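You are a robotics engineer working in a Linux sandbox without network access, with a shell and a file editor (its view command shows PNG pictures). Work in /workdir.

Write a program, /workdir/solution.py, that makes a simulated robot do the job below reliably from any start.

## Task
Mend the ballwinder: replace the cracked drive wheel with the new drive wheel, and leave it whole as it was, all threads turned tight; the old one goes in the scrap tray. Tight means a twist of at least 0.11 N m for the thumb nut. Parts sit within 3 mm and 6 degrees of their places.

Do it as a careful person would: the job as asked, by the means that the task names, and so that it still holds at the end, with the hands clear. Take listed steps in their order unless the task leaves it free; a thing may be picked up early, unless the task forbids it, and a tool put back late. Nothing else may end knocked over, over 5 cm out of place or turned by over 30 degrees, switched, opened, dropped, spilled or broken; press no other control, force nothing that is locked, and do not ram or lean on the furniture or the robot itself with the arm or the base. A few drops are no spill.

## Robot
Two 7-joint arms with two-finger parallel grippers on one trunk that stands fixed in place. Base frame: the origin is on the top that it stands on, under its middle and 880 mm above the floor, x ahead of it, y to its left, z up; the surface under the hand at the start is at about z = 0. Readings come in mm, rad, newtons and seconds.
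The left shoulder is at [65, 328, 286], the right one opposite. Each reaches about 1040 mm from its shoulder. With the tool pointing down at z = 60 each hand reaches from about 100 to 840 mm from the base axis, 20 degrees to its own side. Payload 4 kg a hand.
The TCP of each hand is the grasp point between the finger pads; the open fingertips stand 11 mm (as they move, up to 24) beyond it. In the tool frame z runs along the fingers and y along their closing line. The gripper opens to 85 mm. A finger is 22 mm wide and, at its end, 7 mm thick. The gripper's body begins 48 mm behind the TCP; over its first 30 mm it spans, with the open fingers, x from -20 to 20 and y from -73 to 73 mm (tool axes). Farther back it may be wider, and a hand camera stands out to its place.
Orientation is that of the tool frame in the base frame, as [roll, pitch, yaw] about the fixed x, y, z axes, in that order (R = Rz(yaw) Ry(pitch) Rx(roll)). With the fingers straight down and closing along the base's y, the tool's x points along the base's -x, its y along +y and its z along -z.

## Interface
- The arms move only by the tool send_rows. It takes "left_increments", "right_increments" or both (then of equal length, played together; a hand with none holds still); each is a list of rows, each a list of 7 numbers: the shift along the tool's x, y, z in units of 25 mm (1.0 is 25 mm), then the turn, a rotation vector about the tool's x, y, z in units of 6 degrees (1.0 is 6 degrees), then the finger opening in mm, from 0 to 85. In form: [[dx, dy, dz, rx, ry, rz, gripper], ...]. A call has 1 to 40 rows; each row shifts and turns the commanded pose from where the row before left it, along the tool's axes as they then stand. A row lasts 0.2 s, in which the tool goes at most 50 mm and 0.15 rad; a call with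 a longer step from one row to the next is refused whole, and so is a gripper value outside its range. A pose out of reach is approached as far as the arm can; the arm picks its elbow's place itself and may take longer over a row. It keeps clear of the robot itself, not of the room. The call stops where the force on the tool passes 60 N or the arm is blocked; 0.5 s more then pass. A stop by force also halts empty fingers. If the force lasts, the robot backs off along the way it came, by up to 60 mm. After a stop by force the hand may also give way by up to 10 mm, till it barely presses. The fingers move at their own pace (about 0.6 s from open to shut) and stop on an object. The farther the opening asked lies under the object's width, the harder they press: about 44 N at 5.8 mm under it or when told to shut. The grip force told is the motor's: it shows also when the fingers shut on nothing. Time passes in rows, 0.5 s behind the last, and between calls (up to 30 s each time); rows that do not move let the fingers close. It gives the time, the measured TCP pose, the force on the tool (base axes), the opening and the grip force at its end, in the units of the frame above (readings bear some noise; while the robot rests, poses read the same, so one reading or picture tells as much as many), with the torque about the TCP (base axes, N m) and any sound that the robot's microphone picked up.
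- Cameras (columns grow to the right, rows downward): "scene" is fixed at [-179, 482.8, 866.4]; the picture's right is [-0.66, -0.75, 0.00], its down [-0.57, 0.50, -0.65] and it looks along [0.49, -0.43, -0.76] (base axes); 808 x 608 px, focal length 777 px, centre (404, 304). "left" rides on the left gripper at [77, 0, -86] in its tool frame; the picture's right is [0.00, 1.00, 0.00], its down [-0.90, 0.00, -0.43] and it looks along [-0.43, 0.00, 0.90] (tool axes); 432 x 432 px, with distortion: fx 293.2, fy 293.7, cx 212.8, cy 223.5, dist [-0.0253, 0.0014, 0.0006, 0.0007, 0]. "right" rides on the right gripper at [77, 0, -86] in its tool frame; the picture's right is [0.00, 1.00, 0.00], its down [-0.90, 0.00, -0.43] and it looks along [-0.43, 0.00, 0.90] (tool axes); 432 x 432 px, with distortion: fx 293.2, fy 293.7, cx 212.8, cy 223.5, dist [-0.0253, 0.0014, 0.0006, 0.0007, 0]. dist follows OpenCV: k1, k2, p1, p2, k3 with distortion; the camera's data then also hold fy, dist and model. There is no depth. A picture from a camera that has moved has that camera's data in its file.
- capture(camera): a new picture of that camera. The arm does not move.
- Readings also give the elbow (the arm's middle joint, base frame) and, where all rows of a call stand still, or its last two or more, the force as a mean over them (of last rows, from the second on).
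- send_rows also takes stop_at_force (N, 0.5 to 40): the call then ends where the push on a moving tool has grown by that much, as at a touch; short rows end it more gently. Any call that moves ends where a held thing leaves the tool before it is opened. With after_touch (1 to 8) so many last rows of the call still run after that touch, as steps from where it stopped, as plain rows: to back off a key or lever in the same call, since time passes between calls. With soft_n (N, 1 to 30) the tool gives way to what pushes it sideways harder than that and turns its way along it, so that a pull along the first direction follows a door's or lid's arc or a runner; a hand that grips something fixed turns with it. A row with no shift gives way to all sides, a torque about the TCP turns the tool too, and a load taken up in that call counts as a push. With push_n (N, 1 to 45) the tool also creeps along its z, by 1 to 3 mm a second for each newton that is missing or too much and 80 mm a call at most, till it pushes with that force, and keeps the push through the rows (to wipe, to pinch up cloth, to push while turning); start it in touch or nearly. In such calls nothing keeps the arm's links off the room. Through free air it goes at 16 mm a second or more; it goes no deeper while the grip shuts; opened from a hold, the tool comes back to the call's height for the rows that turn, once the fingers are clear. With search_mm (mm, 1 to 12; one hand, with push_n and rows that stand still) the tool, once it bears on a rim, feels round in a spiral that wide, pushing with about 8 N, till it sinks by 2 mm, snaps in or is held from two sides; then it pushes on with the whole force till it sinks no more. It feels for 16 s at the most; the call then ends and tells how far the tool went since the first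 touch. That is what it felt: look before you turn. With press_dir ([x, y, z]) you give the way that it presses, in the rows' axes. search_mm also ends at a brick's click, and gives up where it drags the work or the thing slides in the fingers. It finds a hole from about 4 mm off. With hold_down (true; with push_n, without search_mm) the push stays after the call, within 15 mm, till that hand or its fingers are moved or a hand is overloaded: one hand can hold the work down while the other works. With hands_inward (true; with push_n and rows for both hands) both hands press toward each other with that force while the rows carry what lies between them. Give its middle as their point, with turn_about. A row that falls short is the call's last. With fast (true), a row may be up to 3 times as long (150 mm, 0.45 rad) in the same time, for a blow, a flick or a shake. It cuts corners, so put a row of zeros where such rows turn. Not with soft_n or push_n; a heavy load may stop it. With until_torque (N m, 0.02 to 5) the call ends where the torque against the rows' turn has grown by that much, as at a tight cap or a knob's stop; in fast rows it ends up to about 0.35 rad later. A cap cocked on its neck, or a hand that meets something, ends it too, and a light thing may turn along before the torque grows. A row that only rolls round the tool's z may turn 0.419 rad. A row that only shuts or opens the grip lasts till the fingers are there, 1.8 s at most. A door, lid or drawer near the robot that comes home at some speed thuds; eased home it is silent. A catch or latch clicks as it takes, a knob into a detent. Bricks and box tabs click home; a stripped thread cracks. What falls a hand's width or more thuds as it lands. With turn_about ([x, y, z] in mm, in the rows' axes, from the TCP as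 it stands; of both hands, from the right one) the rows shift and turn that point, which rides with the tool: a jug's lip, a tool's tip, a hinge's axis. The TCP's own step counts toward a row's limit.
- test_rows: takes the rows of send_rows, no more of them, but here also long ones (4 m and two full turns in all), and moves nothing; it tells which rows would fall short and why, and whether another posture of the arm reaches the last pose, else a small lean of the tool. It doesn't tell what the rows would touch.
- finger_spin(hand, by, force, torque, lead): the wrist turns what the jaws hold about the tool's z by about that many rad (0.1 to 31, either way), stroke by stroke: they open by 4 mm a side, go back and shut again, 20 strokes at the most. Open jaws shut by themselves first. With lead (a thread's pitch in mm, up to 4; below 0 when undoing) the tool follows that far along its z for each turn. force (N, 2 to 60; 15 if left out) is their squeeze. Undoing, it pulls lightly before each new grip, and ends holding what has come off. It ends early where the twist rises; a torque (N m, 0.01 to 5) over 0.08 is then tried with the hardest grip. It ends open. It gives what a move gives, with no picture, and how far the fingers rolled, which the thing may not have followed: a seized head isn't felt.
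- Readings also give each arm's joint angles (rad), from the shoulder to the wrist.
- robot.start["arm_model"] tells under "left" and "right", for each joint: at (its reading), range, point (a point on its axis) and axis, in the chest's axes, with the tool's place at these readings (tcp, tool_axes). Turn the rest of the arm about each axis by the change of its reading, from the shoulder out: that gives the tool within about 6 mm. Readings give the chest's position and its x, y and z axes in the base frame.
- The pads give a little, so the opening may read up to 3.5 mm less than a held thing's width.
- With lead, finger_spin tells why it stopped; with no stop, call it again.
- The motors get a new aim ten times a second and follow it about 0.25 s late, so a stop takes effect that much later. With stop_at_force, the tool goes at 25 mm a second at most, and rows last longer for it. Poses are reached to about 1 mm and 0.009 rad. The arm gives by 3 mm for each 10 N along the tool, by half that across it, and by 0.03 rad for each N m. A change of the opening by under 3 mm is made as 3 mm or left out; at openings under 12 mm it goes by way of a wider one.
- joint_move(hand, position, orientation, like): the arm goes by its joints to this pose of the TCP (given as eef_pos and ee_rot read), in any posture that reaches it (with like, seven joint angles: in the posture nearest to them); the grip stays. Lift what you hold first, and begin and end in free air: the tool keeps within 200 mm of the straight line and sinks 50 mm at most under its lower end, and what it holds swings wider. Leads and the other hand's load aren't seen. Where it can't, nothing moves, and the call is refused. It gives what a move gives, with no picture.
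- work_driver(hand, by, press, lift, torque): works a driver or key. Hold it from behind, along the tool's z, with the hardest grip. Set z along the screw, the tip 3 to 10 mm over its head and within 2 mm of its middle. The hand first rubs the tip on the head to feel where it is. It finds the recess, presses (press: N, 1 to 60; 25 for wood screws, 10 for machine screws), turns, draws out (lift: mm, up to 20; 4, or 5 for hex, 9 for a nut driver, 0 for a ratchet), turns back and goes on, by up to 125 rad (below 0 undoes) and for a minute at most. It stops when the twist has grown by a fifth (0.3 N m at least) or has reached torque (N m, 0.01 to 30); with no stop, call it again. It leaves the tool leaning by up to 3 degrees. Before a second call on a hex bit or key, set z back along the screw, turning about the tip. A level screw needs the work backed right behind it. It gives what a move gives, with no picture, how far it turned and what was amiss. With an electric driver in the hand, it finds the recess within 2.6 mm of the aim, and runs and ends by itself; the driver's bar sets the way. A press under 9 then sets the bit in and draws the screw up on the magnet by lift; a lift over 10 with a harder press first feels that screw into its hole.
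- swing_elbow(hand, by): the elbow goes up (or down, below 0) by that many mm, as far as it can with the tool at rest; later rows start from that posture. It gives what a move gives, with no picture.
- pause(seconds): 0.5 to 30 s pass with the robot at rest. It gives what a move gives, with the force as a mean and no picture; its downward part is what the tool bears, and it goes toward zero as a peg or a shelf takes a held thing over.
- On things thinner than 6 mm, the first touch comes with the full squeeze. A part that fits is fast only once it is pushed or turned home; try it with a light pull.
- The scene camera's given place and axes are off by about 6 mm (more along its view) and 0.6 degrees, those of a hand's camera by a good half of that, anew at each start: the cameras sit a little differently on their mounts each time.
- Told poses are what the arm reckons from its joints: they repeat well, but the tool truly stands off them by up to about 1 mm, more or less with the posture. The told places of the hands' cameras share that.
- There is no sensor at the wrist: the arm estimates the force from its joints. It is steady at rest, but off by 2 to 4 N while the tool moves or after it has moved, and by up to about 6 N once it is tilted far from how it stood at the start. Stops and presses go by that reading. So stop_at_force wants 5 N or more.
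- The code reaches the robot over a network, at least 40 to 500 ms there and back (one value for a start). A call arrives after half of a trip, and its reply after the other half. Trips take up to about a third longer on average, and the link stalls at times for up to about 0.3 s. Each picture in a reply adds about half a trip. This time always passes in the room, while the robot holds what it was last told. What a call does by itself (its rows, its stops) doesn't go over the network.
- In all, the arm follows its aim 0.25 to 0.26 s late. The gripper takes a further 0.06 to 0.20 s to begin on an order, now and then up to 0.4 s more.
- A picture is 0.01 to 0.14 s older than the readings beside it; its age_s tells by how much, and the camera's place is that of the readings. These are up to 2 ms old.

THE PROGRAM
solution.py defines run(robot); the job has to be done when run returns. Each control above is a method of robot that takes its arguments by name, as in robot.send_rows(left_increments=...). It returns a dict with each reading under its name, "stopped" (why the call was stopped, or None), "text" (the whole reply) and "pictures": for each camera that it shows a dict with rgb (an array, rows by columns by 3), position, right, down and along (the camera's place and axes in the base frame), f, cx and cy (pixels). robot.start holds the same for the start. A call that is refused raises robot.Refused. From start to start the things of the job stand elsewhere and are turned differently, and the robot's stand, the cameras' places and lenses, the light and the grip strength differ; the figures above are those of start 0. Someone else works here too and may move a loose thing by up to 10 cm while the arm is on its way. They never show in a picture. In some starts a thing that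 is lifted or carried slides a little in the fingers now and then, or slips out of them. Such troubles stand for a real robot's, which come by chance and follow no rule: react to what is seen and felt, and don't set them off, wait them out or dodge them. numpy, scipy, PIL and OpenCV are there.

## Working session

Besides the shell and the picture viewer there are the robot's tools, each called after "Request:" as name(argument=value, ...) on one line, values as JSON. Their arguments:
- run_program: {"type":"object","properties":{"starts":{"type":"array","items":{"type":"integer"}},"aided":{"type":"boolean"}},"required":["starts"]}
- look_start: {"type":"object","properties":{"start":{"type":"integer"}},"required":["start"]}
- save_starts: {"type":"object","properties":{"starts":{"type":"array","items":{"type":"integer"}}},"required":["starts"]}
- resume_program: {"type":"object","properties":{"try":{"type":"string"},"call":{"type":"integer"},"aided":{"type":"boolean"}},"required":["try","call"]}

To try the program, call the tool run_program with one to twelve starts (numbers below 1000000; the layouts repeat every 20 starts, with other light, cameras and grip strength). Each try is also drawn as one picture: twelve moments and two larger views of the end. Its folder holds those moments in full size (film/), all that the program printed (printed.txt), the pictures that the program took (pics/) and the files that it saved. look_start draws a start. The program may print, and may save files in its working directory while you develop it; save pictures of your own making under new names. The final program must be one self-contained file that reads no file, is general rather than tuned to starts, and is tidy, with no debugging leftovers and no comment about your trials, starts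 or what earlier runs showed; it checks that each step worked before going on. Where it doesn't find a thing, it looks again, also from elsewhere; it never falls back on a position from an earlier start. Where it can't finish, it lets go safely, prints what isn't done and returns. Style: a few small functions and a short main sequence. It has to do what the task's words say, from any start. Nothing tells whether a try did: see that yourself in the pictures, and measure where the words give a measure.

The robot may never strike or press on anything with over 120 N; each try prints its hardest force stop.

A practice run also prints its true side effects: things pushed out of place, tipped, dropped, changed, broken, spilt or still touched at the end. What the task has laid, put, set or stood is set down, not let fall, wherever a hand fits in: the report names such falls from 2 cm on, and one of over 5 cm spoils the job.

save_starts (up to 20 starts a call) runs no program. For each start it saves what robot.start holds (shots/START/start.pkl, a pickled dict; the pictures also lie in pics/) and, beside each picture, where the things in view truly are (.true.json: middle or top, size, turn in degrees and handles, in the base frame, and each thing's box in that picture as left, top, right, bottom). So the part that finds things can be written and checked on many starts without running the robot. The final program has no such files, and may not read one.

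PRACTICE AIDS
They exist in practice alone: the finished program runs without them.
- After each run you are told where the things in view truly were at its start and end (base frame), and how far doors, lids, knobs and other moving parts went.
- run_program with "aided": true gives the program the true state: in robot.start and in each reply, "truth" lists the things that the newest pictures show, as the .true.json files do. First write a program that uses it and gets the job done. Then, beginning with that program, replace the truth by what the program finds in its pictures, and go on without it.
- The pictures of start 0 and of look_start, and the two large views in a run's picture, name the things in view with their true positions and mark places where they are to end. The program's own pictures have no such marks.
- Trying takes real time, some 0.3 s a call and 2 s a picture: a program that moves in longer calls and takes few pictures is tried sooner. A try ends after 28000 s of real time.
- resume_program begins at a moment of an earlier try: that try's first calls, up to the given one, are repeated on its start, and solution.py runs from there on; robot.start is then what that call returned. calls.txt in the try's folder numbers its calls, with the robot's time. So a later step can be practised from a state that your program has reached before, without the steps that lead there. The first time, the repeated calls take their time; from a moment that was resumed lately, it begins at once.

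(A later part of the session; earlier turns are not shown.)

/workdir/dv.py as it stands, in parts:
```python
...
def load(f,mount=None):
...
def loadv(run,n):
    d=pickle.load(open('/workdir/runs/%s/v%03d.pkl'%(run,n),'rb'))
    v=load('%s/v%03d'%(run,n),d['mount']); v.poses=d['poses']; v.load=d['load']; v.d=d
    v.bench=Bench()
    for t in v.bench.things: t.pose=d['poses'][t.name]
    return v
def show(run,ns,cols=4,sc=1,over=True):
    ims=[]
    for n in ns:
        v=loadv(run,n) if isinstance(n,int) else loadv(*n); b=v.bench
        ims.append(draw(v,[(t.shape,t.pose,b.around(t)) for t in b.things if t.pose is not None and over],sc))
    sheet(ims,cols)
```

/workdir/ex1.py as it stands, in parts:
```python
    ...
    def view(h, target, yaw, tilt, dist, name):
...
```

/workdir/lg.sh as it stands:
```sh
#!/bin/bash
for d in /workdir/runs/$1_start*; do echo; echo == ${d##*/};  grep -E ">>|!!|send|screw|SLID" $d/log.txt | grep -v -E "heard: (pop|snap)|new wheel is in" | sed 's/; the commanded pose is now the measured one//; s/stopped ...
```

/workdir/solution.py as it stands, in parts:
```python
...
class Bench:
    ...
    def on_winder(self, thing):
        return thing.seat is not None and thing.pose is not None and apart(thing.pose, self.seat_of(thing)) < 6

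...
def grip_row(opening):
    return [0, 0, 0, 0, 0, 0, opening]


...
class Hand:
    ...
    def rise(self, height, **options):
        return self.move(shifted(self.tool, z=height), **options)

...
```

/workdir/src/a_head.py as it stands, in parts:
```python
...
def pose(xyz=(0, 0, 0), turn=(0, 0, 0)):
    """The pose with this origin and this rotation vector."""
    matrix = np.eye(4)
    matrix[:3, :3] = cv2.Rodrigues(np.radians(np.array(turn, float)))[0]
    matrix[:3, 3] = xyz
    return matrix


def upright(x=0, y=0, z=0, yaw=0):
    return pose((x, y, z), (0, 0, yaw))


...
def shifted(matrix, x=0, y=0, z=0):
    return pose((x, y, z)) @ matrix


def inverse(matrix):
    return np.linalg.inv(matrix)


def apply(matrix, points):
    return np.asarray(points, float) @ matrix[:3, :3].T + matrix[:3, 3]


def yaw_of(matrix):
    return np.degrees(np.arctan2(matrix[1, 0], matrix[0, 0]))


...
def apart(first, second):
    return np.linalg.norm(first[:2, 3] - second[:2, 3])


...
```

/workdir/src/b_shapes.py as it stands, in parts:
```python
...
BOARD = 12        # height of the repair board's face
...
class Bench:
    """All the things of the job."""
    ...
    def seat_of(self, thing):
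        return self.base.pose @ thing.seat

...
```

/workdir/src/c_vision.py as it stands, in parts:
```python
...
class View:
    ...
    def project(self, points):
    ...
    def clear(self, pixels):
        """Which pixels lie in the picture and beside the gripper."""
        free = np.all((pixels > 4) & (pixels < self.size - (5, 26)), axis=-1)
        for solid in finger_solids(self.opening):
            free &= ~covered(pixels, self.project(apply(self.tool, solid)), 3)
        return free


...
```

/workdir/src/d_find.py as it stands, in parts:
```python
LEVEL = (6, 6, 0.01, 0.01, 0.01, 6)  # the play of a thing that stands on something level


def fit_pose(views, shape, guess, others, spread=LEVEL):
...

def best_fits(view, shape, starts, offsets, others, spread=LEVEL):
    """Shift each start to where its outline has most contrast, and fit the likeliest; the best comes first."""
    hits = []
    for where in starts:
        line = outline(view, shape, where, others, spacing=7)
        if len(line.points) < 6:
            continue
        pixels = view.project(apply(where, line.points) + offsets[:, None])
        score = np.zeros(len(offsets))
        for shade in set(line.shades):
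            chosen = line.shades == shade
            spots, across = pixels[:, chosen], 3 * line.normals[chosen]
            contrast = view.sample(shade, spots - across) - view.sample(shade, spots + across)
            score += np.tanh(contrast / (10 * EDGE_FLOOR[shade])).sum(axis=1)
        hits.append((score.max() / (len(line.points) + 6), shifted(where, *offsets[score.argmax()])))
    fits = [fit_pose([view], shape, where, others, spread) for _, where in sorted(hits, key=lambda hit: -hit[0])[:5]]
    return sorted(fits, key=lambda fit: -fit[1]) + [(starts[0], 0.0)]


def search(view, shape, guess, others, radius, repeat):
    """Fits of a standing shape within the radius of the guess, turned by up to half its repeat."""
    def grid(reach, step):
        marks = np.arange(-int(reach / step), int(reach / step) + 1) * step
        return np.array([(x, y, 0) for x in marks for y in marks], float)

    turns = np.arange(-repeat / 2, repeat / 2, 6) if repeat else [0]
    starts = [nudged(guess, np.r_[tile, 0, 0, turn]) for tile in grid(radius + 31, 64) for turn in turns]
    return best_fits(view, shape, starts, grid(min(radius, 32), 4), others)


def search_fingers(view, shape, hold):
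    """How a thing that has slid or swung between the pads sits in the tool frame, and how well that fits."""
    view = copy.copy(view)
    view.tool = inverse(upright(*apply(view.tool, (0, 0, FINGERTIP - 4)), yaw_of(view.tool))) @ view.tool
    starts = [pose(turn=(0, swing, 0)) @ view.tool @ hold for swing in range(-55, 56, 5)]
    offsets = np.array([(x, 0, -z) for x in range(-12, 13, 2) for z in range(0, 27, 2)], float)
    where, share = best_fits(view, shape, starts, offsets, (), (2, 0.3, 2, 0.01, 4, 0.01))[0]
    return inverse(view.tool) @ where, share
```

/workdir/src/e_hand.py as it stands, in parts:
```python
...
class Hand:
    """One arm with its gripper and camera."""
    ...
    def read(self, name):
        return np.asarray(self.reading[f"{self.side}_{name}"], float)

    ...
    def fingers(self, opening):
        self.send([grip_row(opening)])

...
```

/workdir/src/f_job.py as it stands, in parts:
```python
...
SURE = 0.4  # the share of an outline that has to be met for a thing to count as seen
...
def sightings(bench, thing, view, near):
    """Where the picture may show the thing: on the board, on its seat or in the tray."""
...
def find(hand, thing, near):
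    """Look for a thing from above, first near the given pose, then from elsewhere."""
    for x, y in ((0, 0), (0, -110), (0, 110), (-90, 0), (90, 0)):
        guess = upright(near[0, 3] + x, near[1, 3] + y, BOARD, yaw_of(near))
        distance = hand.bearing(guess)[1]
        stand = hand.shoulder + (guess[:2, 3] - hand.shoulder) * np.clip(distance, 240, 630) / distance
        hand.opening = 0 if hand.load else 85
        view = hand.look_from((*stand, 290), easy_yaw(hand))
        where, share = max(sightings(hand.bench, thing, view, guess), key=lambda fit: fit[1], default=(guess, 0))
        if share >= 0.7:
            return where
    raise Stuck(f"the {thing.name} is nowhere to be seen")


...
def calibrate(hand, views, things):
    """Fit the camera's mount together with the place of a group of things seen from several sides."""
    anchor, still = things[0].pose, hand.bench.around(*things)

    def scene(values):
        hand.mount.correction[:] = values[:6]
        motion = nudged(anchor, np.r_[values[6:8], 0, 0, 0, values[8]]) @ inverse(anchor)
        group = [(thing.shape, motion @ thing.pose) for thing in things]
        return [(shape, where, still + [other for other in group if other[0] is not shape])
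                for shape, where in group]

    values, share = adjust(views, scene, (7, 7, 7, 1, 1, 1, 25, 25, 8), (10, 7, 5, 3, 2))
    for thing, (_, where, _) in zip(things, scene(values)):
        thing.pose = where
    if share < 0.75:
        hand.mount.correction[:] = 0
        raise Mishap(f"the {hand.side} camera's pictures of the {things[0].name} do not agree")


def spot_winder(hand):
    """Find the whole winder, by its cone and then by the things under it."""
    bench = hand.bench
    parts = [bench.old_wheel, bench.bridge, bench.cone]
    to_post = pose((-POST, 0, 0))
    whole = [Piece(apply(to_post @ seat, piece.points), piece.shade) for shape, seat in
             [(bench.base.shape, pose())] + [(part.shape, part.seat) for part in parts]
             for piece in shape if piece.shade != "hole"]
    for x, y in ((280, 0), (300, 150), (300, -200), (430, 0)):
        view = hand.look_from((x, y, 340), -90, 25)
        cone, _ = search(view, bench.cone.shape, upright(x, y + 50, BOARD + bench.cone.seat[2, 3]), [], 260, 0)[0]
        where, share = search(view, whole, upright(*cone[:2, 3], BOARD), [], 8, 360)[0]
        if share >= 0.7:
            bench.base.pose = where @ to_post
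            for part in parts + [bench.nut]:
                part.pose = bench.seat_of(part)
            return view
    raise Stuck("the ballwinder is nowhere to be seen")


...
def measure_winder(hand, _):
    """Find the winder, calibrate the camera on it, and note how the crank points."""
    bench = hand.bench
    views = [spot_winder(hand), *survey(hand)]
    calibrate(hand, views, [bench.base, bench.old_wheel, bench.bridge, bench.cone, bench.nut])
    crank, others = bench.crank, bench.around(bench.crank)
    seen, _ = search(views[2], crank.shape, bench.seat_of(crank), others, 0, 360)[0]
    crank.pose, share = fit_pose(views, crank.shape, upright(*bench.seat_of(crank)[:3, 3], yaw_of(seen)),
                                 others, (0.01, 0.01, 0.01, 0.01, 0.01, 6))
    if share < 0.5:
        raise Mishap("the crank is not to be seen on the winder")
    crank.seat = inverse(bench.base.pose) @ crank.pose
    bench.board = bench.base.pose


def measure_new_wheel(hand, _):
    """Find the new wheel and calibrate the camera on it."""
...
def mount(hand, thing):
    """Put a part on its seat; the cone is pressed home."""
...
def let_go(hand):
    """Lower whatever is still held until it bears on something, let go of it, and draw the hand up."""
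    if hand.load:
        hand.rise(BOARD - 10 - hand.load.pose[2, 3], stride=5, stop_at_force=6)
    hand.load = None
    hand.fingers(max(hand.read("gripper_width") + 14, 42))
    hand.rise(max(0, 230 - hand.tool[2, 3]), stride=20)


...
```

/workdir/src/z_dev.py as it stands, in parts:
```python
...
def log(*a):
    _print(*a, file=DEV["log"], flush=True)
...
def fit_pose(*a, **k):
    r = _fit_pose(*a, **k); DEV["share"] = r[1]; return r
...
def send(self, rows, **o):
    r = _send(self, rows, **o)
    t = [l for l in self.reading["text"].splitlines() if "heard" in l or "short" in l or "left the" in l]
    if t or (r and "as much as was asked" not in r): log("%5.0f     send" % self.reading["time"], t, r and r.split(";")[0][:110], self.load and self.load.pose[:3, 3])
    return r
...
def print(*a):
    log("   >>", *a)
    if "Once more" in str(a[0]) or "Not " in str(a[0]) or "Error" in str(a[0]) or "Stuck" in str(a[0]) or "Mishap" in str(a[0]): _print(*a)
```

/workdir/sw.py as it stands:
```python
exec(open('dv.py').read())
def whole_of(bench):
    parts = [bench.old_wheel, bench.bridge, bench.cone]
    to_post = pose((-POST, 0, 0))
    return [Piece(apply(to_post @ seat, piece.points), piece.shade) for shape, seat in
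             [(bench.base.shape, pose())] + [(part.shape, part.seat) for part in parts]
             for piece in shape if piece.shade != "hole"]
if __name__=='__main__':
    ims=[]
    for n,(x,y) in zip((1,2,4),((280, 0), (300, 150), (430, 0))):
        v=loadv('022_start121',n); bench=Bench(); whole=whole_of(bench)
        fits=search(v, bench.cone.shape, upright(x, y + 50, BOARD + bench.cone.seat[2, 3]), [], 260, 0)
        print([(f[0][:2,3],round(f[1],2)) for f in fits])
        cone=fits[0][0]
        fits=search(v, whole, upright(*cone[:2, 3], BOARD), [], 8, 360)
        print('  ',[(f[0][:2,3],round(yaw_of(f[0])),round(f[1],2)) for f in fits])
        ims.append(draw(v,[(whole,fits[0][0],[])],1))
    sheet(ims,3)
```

View /workdir/my/m1.png

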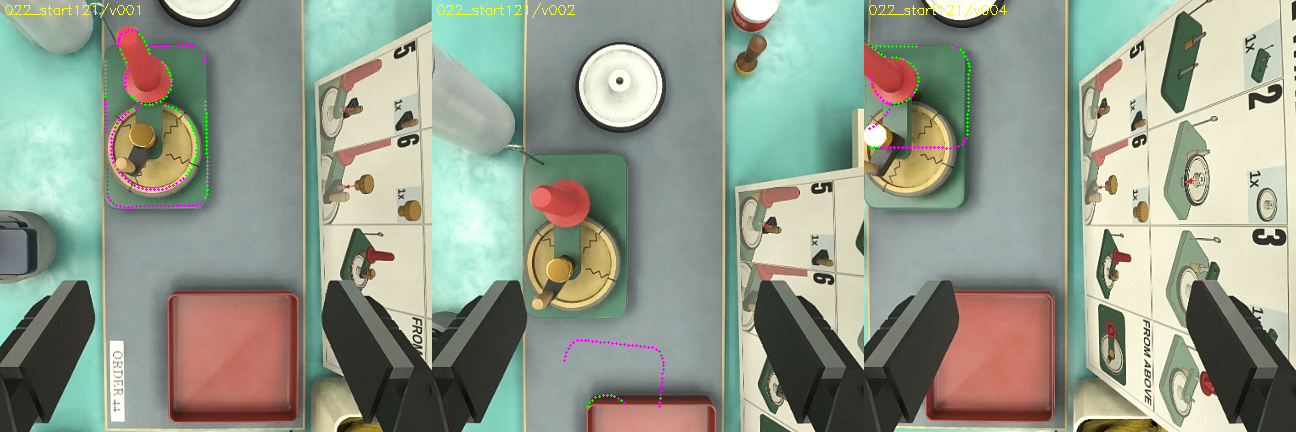

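```bash
cd /workdir && grep -h " calibrate " runs/0{18,19,20,22}_*/log.txt | awk '{$1="";$2="";$3=""; print}' | cut -c1-100 | paste - - | column -t | head -40; python3 - <<'E'
exec(open('sw.py').read().split("if __name__")[0])
v=loadv('022_start121',1); bench=Bench(); whole=whole_of(bench)
for z in (0.01,5,10,20):
    w,s=fit_pose([v],whole,upright(200,212,12,91),[],(6,6,z,.01,.01,6)); print(z,w[:3,3],yaw_of(w),s)
E
```

```text
0.01 [200.28 212.11  12.  ] 91.19447708268414 0.42790697674418604
5 [202.69 206.53  26.62] 90.0815378813218 1.0
10 [202.7  206.47  26.81] 90.0891820281995 1.0
20 [202.7  206.46  26.86] 90.09247141085194 1.0bash: column: command not found
```

```bash
cd /workdir && for f in runs/0{18,19,20,22}_*/log.txt; do echo -n "$(echo $f | cut -c6-17) "; grep " calibrate " $f | sed 's/.*calibrate//; s/  */ /g' | tr '\n' '|' ; echo; done
```

```text
018_start0/l  [ 1.5 -0.3 6.1 -2.7 3.8 -6.9] err[-0.7 0.2 0.5] yaw+0.4| [-3.4 -3.2 -1.4 0.7 -1.4 3.2] err[-0.3 0.5 0. ]|
018_start1/l  [-1.5 -0.9 -1. 0.3 -3.7 1.3] err[-0.5 -0.3 0.5] yaw-0.0| [-4.1 4.1 1.8 2.5 2.6 1.3] err[-1.2 -0.6 0. ]|
018_start14/  [-1. -3.2 -0.6 -3.2 1.4 -0.3] err[-0.1 0.1 0.5] yaw+0.3| [2. 2.3 2.7 7.8 4.7 0.4] err[-1. -0.1 0. ]|
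018_start7/l  [-1.3 -1.1 3.2 1.1 0.9 0.8] err[-0.2 -0.1 0.5] yaw+0.1| [ 0.7 4.2 2.2 -0.1 1.4 0.2] err[-0. 0.4 0. ]|
019_start102  [-2.8 -4.9 -2.8 -2.2 0.2 3.7] err[0.1 0.7 0.5] yaw-0.1| [-1. 0.3 3.9 -0.4 2.8 1.5] err[-0.2 -0.2 0. ]|
019_start103  [-1.3 1.6 3.7 2.1 3.3 -2.7] err[-0.9 -0.6 0.5] yaw+0.3| [ 2.2 -1. 3. -1.2 5.7 1.9] err[ 0.3 -0. 0. ]|
019_start104  [-1.2 -3.3 -2. -1. 0.5 -0.1] err[-1. -0.2 0.5] yaw+0.2| [-1.2 -2. -0.1 4.5 2.7 1.6] err[0.1 0.9 0. ]|
019_start105  [-0.4 0.1 6.7 -0.8 -0.1 -2.8] err[-0.4 -0.1 0.5] yaw-0.1| [ 4.3 -3.3 2.3 -0.7 -0.9 -2.1] err[0.4 0.4 0. ]|
019_start106  [ 3.1 -1.9 7. -2.1 -1.6 4. ] err[ 0.2 -0.3 0.5] yaw+0.0| [-1. 3.9 -6.7 2.2 -0.2 2.4] err[ 0.8 0.2 -0. ]|
019_start108  [-0.8 2.5 1.3 -0. 2.5 -0.4] err[-0.4 -0.1 0.5] yaw+0.2| [ 0.5 4.9 6.3 2.9 -3.1 -0.5] err[ 0.1 -0.2 0. ]|
020_start109  [-4.5 -5. 4.8 -4.3 0.7 0.3] err[0.4 0.2 0.5] yaw+0.0| [ 2. -0.7 1.3 0.5 -3.3 -1.1] err[0.5 0.1 0. ]|
020_start110  [ 0.3 0.4 -13.8 1.3 1.8 -2. ] err[-0.6 -0.1 0.5] yaw+0.4| [-3.1 -1.1 3.1 2.6 1.3 2.5] err[-0.2 -0. 0. ]|
020_start111  [-2.9 -1.9 0.9 -2.3 1.1 0.4] err[-0. 0.5 0.5] yaw-0.2| [ 0.8 2.3 4.4 -1.9 2.5 1. ] err[0.2 0.4 0. ]|
020_start112  [ 1.5 -0.5 -0.1 -4.1 4.2 -4.1] err[-0.5 -0.3 0.5] yaw+0.4| [-2.2 -2.7 -0.3 1.7 1.4 1.6] err[0.1 0.4 0. ]|
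020_start113  [-5. -5.5 0.1 -1.7 3.3 -8.5] err[-0.8 -0.6 0.5] yaw+0.2| [ 1.9 0.5 3.3 2.1 0.5 -1.2] err[-0.4 -0.4 0. ]|
020_start115  [ 3.4 -0.9 1.5 0.7 2.1 1.2] err[ 0.4 -1. 0.5] yaw+0.2| [ 3.7 2.9 -0.1 3.2 0.9 0.7] err[-0.1 0. 0. ]|
020_start116  [-3.2 -2.9 -2.2 4.8 0.8 -3. ] err[-0.6 0.5 0.5] yaw+0.3| [ 2. -1.5 3. 4.5 5.4 2.1] err[-1. -0.7 0. ]|
020_start117  [ 1.5 -0.9 -1.8 0.6 -0.7 -2.7] err[-1. 0.1 0.5] yaw+0.1| [ 1.7 6.7 0.6 4.5 -6.6 -4.7] err[-0.3 0.5 -0. ]|
022_start120  [ 1.4 -3.5 5.9 -0.7 2.7 -2.5] err[ 0.1 -0.1 0.5] yaw+0.4| [ 3.5 -0.4 -5.5 1.7 -2.5 -0.1] err[ 0.2 0.3 -0. ]|
022_start121 
022_start122  [-2.5 -3.7 -1.6 -6.4 -0.1 0.7] err[ 0.6 -0.2 0.5] yaw-0.1| [ 5.5 2. -6.2 -2.6 0.1 -1.8] err[-0.2 0.5 -0. ]|
022_start123  [ 0.8 -3.3 3.2 -0.7 0.7 -0.2] err[-0.3 0.1 0.5] yaw+0.3| [-0.6 0.7 -1.4 1.9 1.5 0.6] err[-0.1 0.4 -0. ]|
022_start124  [ 0.3 -0.3 6. -2.8 -0.9 -1.5] err[ 0.1 -0.1 0.5] yaw+0.0| [ 0.1 -0.2 3.1 3. 3.4 1.2] err[-0.1 -0. 0. ]|
022_start125  [ 1.9 -4.9 -5. 3.5 -2.7 1.4] err[-0.3 -0.5 0.5] yaw-0.0| [ 3.3 1.9 1.3 -0.3 4.6 1. ] err[ 0.7 -0.4 0. ]|
022_start126  [ 0.2 -0.9 3. -0.6 -0.8 1.4] err[-0.1 0.5 0.5] yaw-0.2| [-2.9 0.4 2.8 0.6 1.6 1.6] err[ 0.5 -0.4 0. ]|
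022_start127  [ 3.5 -4. -4. 3.3 -4.9 -0.9] err[ 0. -0.2 0.5] yaw+0.1| [-2. 0.3 -0.9 0.1 -0. 0.4] err[-0.6 -0.3 0. ]|
022_start128  [ 3. -2.1 0.8 -1.5 0.5 0.1] err[-0.3 -0.2 0.5] yaw+0.4| [-0.3 0.5 -2. -5.8 3.4 2.1] err[-0.8 -0.1 -0. ]|
022_start129  [ 2.4 -0.1 9.6 -1.5 1.2 -0.8] err[-0.5 -0.2 0.5] yaw+0.2| [-3.5 2.4 4.4 6.1 5.5 3.6] err[-0.3 1. 0. ]|
022_start130  [ 2.3 2.7 -0.1 -1.4 0.4 -1.5] err[-0.4 -0.4 0.5] yaw+0.3| [ 1.1 -3.7 3.6 0.6 -3.2 1.9] err[0.1 0.2 0. ]|
022_start131  [-2. -0.8 -1.4 -4.1 1.5 0.4] err[0.5 0.2 0.5] yaw-0.1| [1.2 1.2 3.7 0.1 3.8 0.6] err[-1. 0.1 0. ]|
```

```bash
cd /workdir && cp -r src src_022 && python3 - <<'E'
import re
p='src/d_find.py'; s=open(p).read()
s=s.replace('''LEVEL = (6, 6, 0.01, 0.01, 0.01, 6)  # the play of a thing that stands on something level
''','''LEVEL = (6, 6, 0.01, 0.01, 0.01, 6)  # the play of a thing that stands on something level
ROUGH = (6, 6, 10, 0.01, 0.01, 6)    # the same, seen by a camera that is not yet calibrated
''')
s=s.replace('''def best_fits(view, shape, starts, offsets, others, spread=LEVEL):
    """Shift each start to where its outline has most contrast, and fit the likeliest; the best comes first."""''','''def best_fits(view, shape, starts, offsets, others, spread):
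    """Shift each start to where its outline has most contrast, and fit the likeliest."""''')
s=s.replace('''    fits = [fit_pose([view], shape, where, others, spread) for _, where in sorted(hits, key=lambda hit: -hit[0])[:5]]
    return sorted(fits, key=lambda fit: -fit[1]) + [(starts[0], 0.0)]
''','''    hits.sort(key=lambda hit: -hit[0])
    return [fit_pose([view], shape, where, others, spread) for _, where in hits[:6]]


def best_of(fits):
    return max(fits, key=lambda fit: fit[1], default=(pose(), 0.0))
''')
s=s.replace('''    return best_fits(view, shape, starts, grid(min(radius, 32), 4), others)
''','''    spread = LEVEL if view.mount.correction.any() else ROUGH
    body = np.vstack([piece.points for piece in shape])
    return [(shifted(where, z=guess[2, 3] - where[2, 3]),
             share * min(1, view.clear(view.project(apply(where, body))).mean() / 0.7))
            for where, share in best_fits(view, shape, starts, grid(min(radius, 32), 4), others, spread)]
''')
s=s.replace('''    where, share = best_fits(view, shape, starts, offsets, (), (2, 0.3, 2, 0.01, 4, 0.01))[0]''','''    where, share = best_of(best_fits(view, shape, starts, offsets, (), (2, 0.3, 2, 0.01, 4, 0.01)))''')
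open(p,'w').write(s)
p='src/f_job.py'; s=open(p).read()
s=s.replace('''        where, share = max(sightings(hand.bench, thing, view, guess), key=lambda fit: fit[1], default=(guess, 0))
''','''        where, share = best_of(sightings(hand.bench, thing, view, guess))
''')
s=s.replace('''        cone, _ = search(view, bench.cone.shape, upright(x, y + 50, BOARD + bench.cone.seat[2, 3]), [], 260, 0)[0]
        where, share = search(view, whole, upright(*cone[:2, 3], BOARD), [], 8, 360)[0]
''','''        cones = search(view, bench.cone.shape, upright(x, y + 50, BOARD + bench.cone.seat[2, 3]), [], 260, 0)
        where, share = best_of(fit for cone, share in cones if share > SURE
                               for fit in search(view, whole, upright(*cone[:2, 3], BOARD), [], 8, 360))
''')
s=s.replace('''    seen, _ = search(views[2], crank.shape, bench.seat_of(crank), others, 0, 360)[0]''','''    seen, _ = best_of(search(views[2], crank.shape, bench.seat_of(crank), others, 0, 360))''')
s=s.replace('''(10, 7, 5, 3, 2))''','''(14, 10, 7, 5, 3, 2))''')
s=s.replace('''    hand.fingers(max(hand.read("gripper_width") + 14, 42))''','''    hand.fingers(np.clip(hand.read("gripper_width") + 14, 42, 85))''')
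open(p,'w').write(s)
E
cat > mc1.py <<'E'
# Monte-Carlo of first sighting + calibration with larger camera errors, on recorded views
import sys,re
exec(open('dv.py').read()); exec(open('src/e_hand.py').read()); exec(open('src/f_job.py').read())
rng=np.random.default_rng(int(sys.argv[1]))
class Fake:
    def __init__(s,views,side,bench):
        s.views=list(views); s.bench=bench; s.side=side; s.mount=views[0].mount; s.load=None
        s.sign=1 if side=='left' else -1; s.shoulder=np.array([60,330*s.sign])
        for v in views: v.mount=s.mount
    bearing=Hand.bearing
    def look_from(s,*a): return s.views.pop(0)
for d in sorted(glob.glob('runs/0[12][0289]_start*'))[int(sys.argv[1])::2]:
    run=d[5:]
    if run<'018' or not glob.glob(d+'/log.txt'): continue
    cal=[int(m) for m in re.findall(r'v(\d+) calibrate',open(d+'/log.txt').read())]
    if len(cal)<2: continue
    out=[run]
    for n,side in zip(cal,('right','left')):
        vs=[loadv(run,k) for k in range(n-3,n+1)]; after=loadv(run,n+1); true=after.d['mount']
        e=np.r_[rng.normal(0,4.5,2),rng.choice([-1,1])*rng.uniform(12,22),rng.normal(0,.5,3)]
        M=vs[0].mount; M.told=M.told@pose(true[:3],true[3:])@inverse(pose(e[:3],e[3:])); M.correction=np.zeros(6)
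        b=Bench() if side=='right' else vs[0].bench
        h=Fake(vs,side,b); t0=time.time()
        try:
            if side=='right': measure_winder(h,None); t=b.base; name='base'
            else: b.board=b.base.pose; b.new_wheel.pose=None; measure_new_wheel(h,None); t=b.new_wheel; name='new wheel'
            out.append('%s ez%+.0f used%d dcal%.1f dpos%.1f %.0fs'%(side,e[2],4-len(h.views),np.abs(M.correction-e)[:3].max(),apart(t.pose,after.poses[name]),time.time()-t0))
        except Exception as x: out.append('%s FAIL %s %r left%d'%(side,e,x,len(h.views)))
    print(' | '.join(out),flush=True)
E
(OMP_NUM_THREADS=1 python3 mc1.py 0 > my/a.txt 2>&1 &  OMP_NUM_THREADS=1 python3 mc1.py 1 > my/b.txt 2>&1; wait); cat my/a.txt my/b.txt
```

```text
018_start0 | right ez-12 used4 dcal0.0 dpos0.0 8s | left ez-21 used4 dcal1.0 dpos0.6 1s
018_start14 | right ez+21 used4 dcal0.0 dpos0.0 6s | left ez-19 used4 dcal0.2 dpos0.1 1s
019_start102 | right ez-19 used4 dcal0.0 dpos0.0 6s | left ez+15 used4 dcal0.7 dpos0.2 1s
019_start104 | right ez-18 used4 dcal0.0 dpos0.0 4s | left ez-13 used4 dcal0.5 dpos0.2 1s
019_start106 | right ez+14 used4 dcal0.0 dpos0.0 5s | left ez-14 used4 dcal0.1 dpos0.0 1s
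020_start109 | right ez+16 used4 dcal0.0 dpos0.0 6s | left ez+17 used4 dcal1.3 dpos0.5 1s
020_start111 | right ez+17 used4 dcal0.0 dpos0.0 4s | left ez+21 used4 dcal1.2 dpos0.4 1s
020_start113 | right ez-22 used4 dcal0.0 dpos0.0 5s | left ez+17 used4 dcal0.4 dpos0.2 1s
020_start116 | right ez+21 used4 dcal0.0 dpos0.0 4s | left ez-12 used4 dcal0.5 dpos0.2 1s
022_start120 | right ez+15 used4 dcal0.0 dpos0.0 4s | left ez-21 used4 dcal0.5 dpos0.1 1s
022_start122 | right ez-15 used4 dcal0.0 dpos0.0 4s | left ez+18 used4 dcal0.2 dpos0.0 1s
022_start124 | right ez+20 used4 dcal0.0 dpos0.0 3s | left ez-19 used4 dcal0.0 dpos0.1 1s
022_start126 | right ez-16 used4 dcal0.0 dpos0.0 3s | left ez-15 used4 dcal0.2 dpos0.0 1s
022_start128 | right ez+14 used4 dcal0.0 dpos0.0 4s | left ez-19 used4 dcal1.0 dpos0.2 1s
022_start130 | right ez+16 used4 dcal0.0 dpos0.0 4s | left ez-17 used4 dcal1.0 dpos0.3 1s
018_start1 | right ez-21 used4 dcal0.0 dpos0.0 4s | left ez-12 used4 dcal0.2 dpos0.1 1s
018_start7 | right ez-13 used4 dcal0.0 dpos0.0 4s | left ez-17 used4 dcal0.3 dpos0.1 1s
019_start103 | right ez+22 used4 dcal0.0 dpos0.0 5s | left ez-21 used4 dcal0.5 dpos0.4 1s
019_start105 | right ez+18 used4 dcal0.0 dpos0.0 3s | left ez+13 used4 dcal0.3 dpos0.0 1s
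019_start108 | right ez-13 used4 dcal0.0 dpos0.0 4s | left ez-12 used4 dcal0.7 dpos0.3 1s
020_start110 | right ez+20 used4 dcal0.1 dpos0.0 8s | left ez+18 used4 dcal0.6 dpos0.2 1s
020_start112 | right ez-14 used4 dcal0.0 dpos0.0 4s | left ez+14 used4 dcal0.4 dpos0.1 1s
020_start115 | right ez+15 used4 dcal0.0 dpos0.0 5s | left ez-19 used4 dcal0.7 dpos0.2 1s
020_start117 | right ez+14 used4 dcal0.0 dpos0.0 5s | left ez+20 used4 dcal0.6 dpos0.0 1s
022_start123 | right ez+18 used4 dcal0.0 dpos0.0 7s | left ez-13 used4 dcal0.3 dpos0.2 1s
022_start125 | right ez-20 used4 dcal0.0 dpos0.0 4s | left ez+17 used4 dcal1.1 dpos0.5 1s
022_start127 | right ez-15 used4 dcal0.0 dpos0.0 6s | left ez+15 used4 dcal0.1 dpos0.0 1s
022_start129 | right ez+22 used4 dcal0.0 dpos0.0 5s | left ez-21 used4 dcal0.6 dpos0.2 1s
022_start131 | right ez+16 used4 dcal0.0 dpos0.0 6s | left ez-19 used4 dcal0.1 dpos0.1 1s
```

```bash
cd /workdir && cat > src/y_drop.py <<'E'


# ================= development only: drop things on purpose
import random
DROPS = {"todo": None}
PLANS = {(307, 340): [("thumb nut", 1), ("crank", 1), ("cone", 1), ("cone", 0), ("crank", 0)],
         (266, 378): [("crank", 0), ("cone", 0), ("cone", 1), ("crank", 1), ("thumb nut", 1)],
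         (348, 255): [("thumb nut", 0)],
         (275, 257): [("bridge", 0), ("new wheel", 1), ("cracked wheel", 0), ("bridge", 1), ("thumb nut", 1)]}
_draw_up = draw_up
def draw_up(hand):
    if DROPS["todo"] is None:
        c = [t for t in hand.robot.start["truth"] if t["name"] == "drive wheel"][0]["centre"]
        DROPS["todo"] = list(min(PLANS.items(), key=lambda kv: np.hypot(kv[0][0] - c[0], kv[0][1] - c[1]))[1])
    key = (hand.load.name, int(not hand.bench.on_winder(hand.load)))
    if key in DROPS["todo"]:
        DROPS["todo"].remove(key)
        _draw_up(hand) if key[1] == 0 else None
        h = random.uniform(25, 45) if key[1] else random.uniform(0, 10)
        hand.rise(h, stride=5)
        log("   >> DROP", key, round(h))
        hand.send([grip_row(hand.load.width + 8), grip_row(hand.load.width + 8), grip_row(0)])
    _draw_up(hand)
E
cat > build.sh <<'E'
#!/bin/bash
cd /workdir
if [ "$1" = final ]; then cat src/[a-f]_*.py > solution.py
elif [ "$1" = drop ]; then cat src/[a-f]_*.py src/y_drop.py src/z_dev.py > solution.py
else cat src/[a-f]_*.py src/z_dev.py > solution.py; fi
python3 -m py_compile solution.py && wc -l solution.py
E
./build.sh drop
```

```text
1177 solution.py
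```

Request:
run_program(starts=[120,121,122,123], aided=true)

```text
start 120: the program ran to its end; ended at 266 s after 98 calls; force stops 0; side effects: none; picture: runs/023_start120/film.png
truly, at the start (base frame, mm): drive wheel middle [307.0, 340.0, 25.0], turned -8.0 degrees; winder bridge middle [254.0, 118.0, 69.0], turned -90.0 degrees; winder crank middle [246.0, 64.0, 99.0], turned -120.0 degrees; winder cone middle [254.0, 157.0, 119.0], turned -90.0 degrees; thumb nut middle [254.0, 80.0, 99.0], turned -90.0 degrees; cracked drive wheel middle [254.0, 80.0, 51.0], turned -90.0 degrees; scrap tray top [360.0, -205.0, 16.0], turned -90.0 degrees; leaflet middle [580.0, -28.0, 133.0], turned -90.0 degrees; paste dauber middle [500.0, 370.0, 30.0], turned 90.0 degrees; paste pot middle [510.0, 450.0, 15.0], turned -90.0 degrees; ballwinder base middle [254.0, 115.0, 71.0], turned -90.0 degrees; winder repair board middle [320.0, 115.0, 6.0], turned -90.0 degrees; scrap tray middle [360.0, -205.0, 25.0], turned -90.0 degrees; pattern weight middle [620.0, 520.0, 23.0], turned 90.0 degrees; card embosser crank middle [790.0, 338.0, 115.0], turned to 0.0 degrees (shut 0.0, open 360.0); pattern weight middle [620.0, 600.0, 23.0], turned 90.0 degrees
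truly, at the end (base frame, mm): drive wheel middle [307.0, 340.0, 25.0], turned -8.0 degrees; winder bridge middle [254.0, 118.0, 69.0], turned -90.0 degrees; winder crank middle [185.0, -38.0, 22.0], turned -41.0 degrees; winder cone middle [254.0, 157.0, 119.0], turned -90.0 degrees; thumb nut middle [399.0, -2.0, 24.0], turned 61.0 degrees; cracked drive wheel middle [254.0, 80.0, 51.0], turned -90.0 degrees; scrap tray top [360.0, -205.0, 16.0], turned -90.0 degrees; ballwinder base middle [254.0, 115.0, 71.0], turned -90.0 degrees; winder repair board middle [320.0, 115.0, 6.0], turned -90.0 degrees; leaflet middle [580.0, -28.0, 133.0], turned -90.0 degrees; paste dauber middle [500.0, 370.0, 30.0], turned 90.0 degrees; paste pot middle [510.0, 450.0, 15.0], turned -90.0 degrees; scrap tray middle [360.0, -205.0, 25.0], turned -90.0 degrees; pattern weight middle [620.0, 520.0, 23.0], turned 90.0 degrees; pattern weight middle [620.0, 600.0, 23.0], turned 90.0 degrees
truly, parts that move: card embosser crank turns from 0 (shut) to 360 (open) degrees: 0 at the start, 0 to 0 on the way, 0 at the end; card embosser pressure lever turns from -40 (shut) to 10 (open) degrees: -40 at the start, -40 to -40 on the way, -40 at the end
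Once more: the crank slipped out of the fingers.
Stopped: the crank is nowhere to be seen. Not done: take_off (crank), take_off (cone), take_off (bridge), take_off (cracked wheel), mount (new wheel), mount (bridge), mount (cone), mount (crank), fit_nut (thumb nut).

start 121: the program ran to its end; ended at 284 s after 98 calls; force stops 0; side effects: none; picture: runs/023_start121/film.png
truly, at the start (base frame, mm): drive wheel middle [266.0, 378.0, 25.0], turned 161.0 degrees; winder bridge middle [204.0, 168.0, 69.0], turned -90.0 degrees; winder crank middle [196.0, 114.0, 99.0], turned -120.0 degrees; winder cone middle [204.0, 207.0, 119.0], turned -90.0 degrees; thumb nut middle [204.0, 130.0, 99.0], turned -90.0 degrees; cracked drive wheel middle [204.0, 130.0, 51.0], turned -90.0 degrees; scrap tray top [310.0, -155.0, 16.0], turned -90.0 degrees; leaflet middle [536.0, 30.0, 133.0], turned -88.0 degrees; winder repair board middle [270.0, 165.0, 6.0], turned -90.0 degrees; ballwinder base middle [204.0, 165.0, 71.0], turned -90.0 degrees; paste pot middle [460.0, 500.0, 15.0], turned -90.0 degrees; scrap tray middle [310.0, -155.0, 25.0], turned -90.0 degrees; paste dauber middle [450.0, 420.0, 30.0], turned 90.0 degrees; pattern weight middle [570.0, 570.0, 23.0], turned 90.0 degrees; pattern weight middle [570.0, 650.0, 23.0], turned 90.0 degrees; pattern weight middle [570.0, 730.0, 23.0], turned 90.0 degrees
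truly, at the end (base frame, mm): drive wheel middle [266.0, 378.0, 25.0], turned 161.0 degrees; winder bridge middle [204.0, 168.0, 69.0], turned -90.0 degrees; winder crank middle [156.0, 11.0, 22.0], turned -24.0 degrees; winder cone middle [204.0, 207.0, 119.0], turned -90.0 degrees; thumb nut middle [348.0, 46.0, 24.0], turned 65.0 degrees; cracked drive wheel middle [204.0, 130.0, 51.0], turned -90.0 degrees; scrap tray top [310.0, -155.0, 16.0], turned -90.0 degrees; ballwinder base middle [204.0, 165.0, 71.0], turned -90.0 degrees; winder repair board middle [270.0, 165.0, 6.0], turned -90.0 degrees; paste dauber middle [450.0, 420.0, 30.0], turned 90.0 degrees; leaflet middle [536.0, 30.0, 133.0], turned -88.0 degrees; paste pot middle [460.0, 500.0, 15.0], turned -90.0 degrees; scrap tray middle [310.0, -155.0, 25.0], turned -90.0 degrees; pattern weight middle [570.0, 570.0, 23.0], turned 90.0 degrees; pattern weight middle [570.0, 650.0, 23.0], turned 90.0 degrees
Once more: the crank slipped out of the fingers.
Stopped: the crank is nowhere to be seen. Not done: take_off (crank), take_off (cone), take_off (bridge), take_off (cracked wheel), mount (new wheel), mount (bridge), mount (cone), mount (crank), fit_nut (thumb nut).

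start 122: the program ran to its end; ended at 641 s after 414 calls; force stops 0; side effects: none; picture: runs/023_start122/film.png
truly, at the start (base frame, mm): drive wheel middle [348.0, 255.0, 25.0], turned -34.0 degrees; winder bridge middle [254.0, -32.0, 69.0], turned -90.0 degrees; winder crank middle [246.0, -86.0, 99.0], turned -120.0 degrees; winder cone middle [254.0, 7.0, 119.0], turned -90.0 degrees; thumb nut middle [254.0, -70.0, 99.0], turned -90.0 degrees; cracked drive wheel middle [254.0, -70.0, 51.0], turned -90.0 degrees; scrap tray top [360.0, -355.0, 16.0], turned -90.0 degrees; paste dauber middle [500.0, 220.0, 30.0], turned 90.0 degrees; paste pot middle [510.0, 300.0, 15.0], turned -90.0 degrees; leaflet middle [580.0, -178.0, 133.0], turned -90.0 degrees; winder repair board middle [320.0, -35.0, 6.0], turned -90.0 degrees; scrap tray middle [360.0, -355.0, 25.0], turned -90.0 degrees; ballwinder base middle [254.0, -35.0, 71.0], turned -90.0 degrees; card embosser crank middle [790.0, 188.0, 115.0], turned to 0.0 degrees (shut 0.0, open 360.0); pattern weight middle [620.0, 370.0, 23.0], turned 90.0 degrees; card embosser roller yoke middle [790.0, 50.0, 91.0], slid to 0.0 (shut 0.0, open 4.0)
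truly, at the end (base frame, mm): drive wheel middle [254.0, -70.0, 51.0], turned -92.0 degrees; winder bridge middle [254.0, -32.0, 69.0], turned -90.0 degrees; winder crank middle [246.0, -86.0, 99.0], turned -120.0 degrees; winder cone middle [254.0, 6.0, 119.0], turned -89.0 degrees; thumb nut middle [254.0, -70.0, 99.0], turned 69.0 degrees; cracked drive wheel middle [361.0, -355.0, 29.0], turned -154.0 degrees; scrap tray top [360.0, -355.0, 16.0], turned -90.0 degrees; ballwinder base middle [254.0, -35.0, 71.0], turned -90.0 degrees; winder repair board middle [320.0, -35.0, 6.0], turned -90.0 degrees; paste pot middle [510.0, 300.0, 15.0], turned -90.0 degrees; scrap tray middle [360.0, -355.0, 25.0], turned -90.0 degrees; leaflet middle [580.0, -178.0, 133.0], turned -90.0 degrees; paste dauber middle [500.0, 220.0, 30.0], turned 90.0 degrees; pattern weight middle [620.0, 370.0, 23.0], turned 90.0 degrees
truly, parts that move: card embosser crank turns from 0 (shut) to 360 (open) degrees: 0 at the start, 0 to 0 on the way, 0 at the end; card embosser roller yoke slides from 0 (shut) to 4 (open) mm: 0 at the start, 0 to 0 on the way, 0 at the end; card embosser roller turns from 0 (shut) to 360 (open) degrees: 0 at the start, 0 to 0 on the way, 0 at the end; card embosser lower roller turns from 0 (shut) to 360 (open) degrees: 0 at the start, 0 to 0 on the way, 0 at the end
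Once more: the thumb nut slipped out of the fingers.
Once more: the bridge slipped out of the fingers.
Once more: the left hand did not get where it was sent.

start 123: the program ran to its end; ended at 281 s after 131 calls; force stops 0; side effects: none; picture: runs/023_start123/film.png
truly, at the start (base frame, mm): drive wheel middle [275.0, 257.0, 25.0], turned -153.0 degrees; winder bridge middle [254.0, 18.0, 69.0], turned -90.0 degrees; winder crank middle [246.0, -36.0, 99.0], turned -120.0 degrees; winder cone middle [254.0, 57.0, 119.0], turned -90.0 degrees; thumb nut middle [254.0, -20.0, 99.0], turned -90.0 degrees; cracked drive wheel middle [254.0, -20.0, 51.0], turned -90.0 degrees; scrap tray top [360.0, -305.0, 16.0], turned -90.0 degrees; leaflet middle [580.0, -128.0, 133.0], turned -90.0 degrees; paste dauber middle [500.0, 270.0, 30.0], turned 90.0 degrees; paste pot middle [510.0, 350.0, 15.0], turned -90.0 degrees; scrap tray middle [360.0, -305.0, 25.0], turned -90.0 degrees; winder repair board middle [320.0, 15.0, 6.0], turned -90.0 degrees; ballwinder base middle [254.0, 15.0, 71.0], turned -90.0 degrees; pattern weight middle [620.0, 420.0, 23.0], turned 90.0 degrees; yellow t-shirt middle [589.0, -437.0, 38.0], its own corners (two of the hem, then the upper outer ends) [[508.0, -446.0, 6.0], [573.0, -432.0, 6.0], [638.0, -536.0, 6.0], [532.0, -370.0, 6.0]], the middle of its top edge [669.0, -459.0, 6.0], 19% lying open; card embosser crank middle [790.0, 238.0, 115.0], turned to 0.0 degrees (shut 0.0, open 360.0)
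truly, at the end (base frame, mm): drive wheel middle [275.0, 257.0, 25.0], turned -153.0 degrees; winder bridge middle [254.0, 17.0, 94.0], turned -90.0 degrees; winder crank middle [398.0, -35.0, 37.0], turned -91.0 degrees; winder cone middle [400.0, -166.0, 57.0], turned -90.0 degrees; thumb nut middle [399.0, -103.0, 24.0], turned 42.0 degrees; cracked drive wheel middle [254.0, -20.0, 51.0], turned -90.0 degrees; scrap tray top [360.0, -305.0, 16.0], turned -90.0 degrees; ballwinder base middle [254.0, 15.0, 71.0], turned -90.0 degrees; winder repair board middle [320.0, 15.0, 6.0], turned -90.0 degrees; leaflet middle [580.0, -128.0, 133.0], turned -90.0 degrees; paste pot middle [510.0, 350.0, 15.0], turned -90.0 degrees; paste dauber middle [500.0, 270.0, 30.0], turned 90.0 degrees; ink pad middle [299.0, 660.0, 8.0], turned -90.0 degrees; repair ticket middle [430.0, 660.0, 1.0], turned -90.0 degrees; scrap tray middle [360.0, -305.0, 25.0], turned -90.0 degrees; pattern weight middle [620.0, 420.0, 23.0], turned 90.0 degrees
truly, parts that move: card embosser crank turns from 0 (shut) to 360 (open) degrees: 0 at the start, 0 to 0 on the way, 0 at the end; card embosser roller turns from 0 (shut) to 360 (open) degrees: 0 at the start, 0 to 0 on the way, 0 at the end; card embosser lower roller turns from 0 (shut) to 360 (open) degrees: 0 at the start, 0 to 0 on the way, 0 at the end; card embosser roller yoke slides from 0 (shut) to 4 (open) mm: 0 at the start, 0 to 0 on the way, 0 at the end
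Once more: the bridge slipped out of the fingers.
Stopped: the bridge is nowhere to be seen. Not done: take_off (bridge), take_off (cracked wheel), mount (new wheel), mount (bridge), mount (cone), mount (crank), fit_nut (thumb nut).
```

```bash
cd /workdir && ./lg.sh 023 40
```

```text
== 023_start120
   >> DROP ('crank', 0) 9
   >> Once more: the crank slipped out of the fingers.
   !! crank believed [253.7  79.6 119.4] tool [242.6  59.5 146.2] w 0.0 true ([185.0, -38.0, 22.0], -41.0, 91, [7.0, 36.0])
   >> Stopped: the crank is nowhere to be seen. Not done: take_off (crank), take_off (cone), take_off (bridge), take_off (cracked wheel), mount (new wheel), mount (bridge

== 023_start121
   >> DROP ('crank', 0) 3
   >> Once more: the crank slipped out of the fingers.
   !! crank believed [203.7 128.7 114.8] tool [192.9 108.5 141. ] w 0.0 true ([156.0, 11.0, 22.0], -24.0, 91, [7.0, 36.0])
   >> Stopped: the crank is nowhere to be seen. Not done: take_off (crank), take_off (cone), take_off (bridge), take_off (cracked wheel), mount (new wheel), mount (bridge

== 023_start122
   >> DROP ('thumb nut', 0) 3
   >> Once more: the thumb nut slipped out of the fingers.
   !! thumb nut believed [254.7 -70.1 114.3] tool [254.5 -70.1 149.4] w 0.0 true ([254.0, -70.0, 105.0], 8.0, 0, [93.0, 116.0])
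  249 v027 follow_slide SLID bridge err[1.6 0.5 2. ] yaw+0.4 tilt 0
   >> Once more: the bridge slipped out of the fingers.
   !! bridge believed [399.5  19.2  21.7] tool [399.4  19.7  46.3] w 0.0 true ([409.0, 19.0, 17.0], -90.0, 0, [12.0, 22.0])
  327     send ['r 4 (left hand): the held thing left the tool'] [342.3 235.6 156.2]
   >> Once more: the left hand did not get where it was sent.
   !! new wheel believed [342.3 235.6 156.2] tool [342.  235.4 194.3] w 0.0 true ([349.0, 254.0, 25.0], -42.0, 0, [12.0, 38.0])
595:3: 616:4: 622:1: 628:2: depth 6.06

== 023_start123
   >> DROP ('bridge', 0) 9
   >> Once more: the bridge slipped out of the fingers.
   !! bridge believed [253.1  18.4 120.8] tool [253.1  18.  146.5] w 0.0 true ([254.0, 17.0, 94.0], -90.0, 13, [77.0, 112.0])
   >> Stopped: the bridge is nowhere to be seen. Not done: take_off (bridge), take_off (cracked wheel), mount (new wheel), mount (bridge), mount (cone), mount (crank), fi
```

```bash
cd /workdir && ls runs/023_start120 runs/023_start123 | tr '\n' ' ' && python3 - <<'E'
exec(open('dv.py').read())
show([('023_start120',n) for n in (14,15,16,17)]+[('023_start121',n) for n in (14,)]+[('023_start123',n) for n in (23,24,25)],[]) if 0 else None
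show(None,[('023_start120',n) for n in (13,14,15)]+[('023_start121',n) for n in (14,)]+[('023_start123',n) for n in (23,24,25,26)],4,1,False)
E
```

```text
runs/023_start120: calls.txt film film.png log.txt pics printed.txt solution.py v001.pkl v002.pkl v003.pkl v004.pkl v005.pkl v006.pkl v007.pkl v008.pkl v009.pkl v010.pkl v011.pkl v012.pkl v013.pkl v014.pkl v015.pkl v016.pkl v017.pkl v018.pkl  runs/023_start123: calls.txt film film.png log.txt pics printed.txt solution.py v001.pkl v002.pkl v003.pkl v004.pkl v005.pkl v006.pkl v007.pkl v008.pkl v009.pkl v010.pkl v011.pkl v012.pkl v013.pkl v014.pkl v015.pkl v016.pkl v017.pkl v018.pkl v019.pkl v020.pkl v021.pkl v022.pkl v023.pkl v024.pkl v025.pkl v026.pkl v027.pkl v028.pkl 
```

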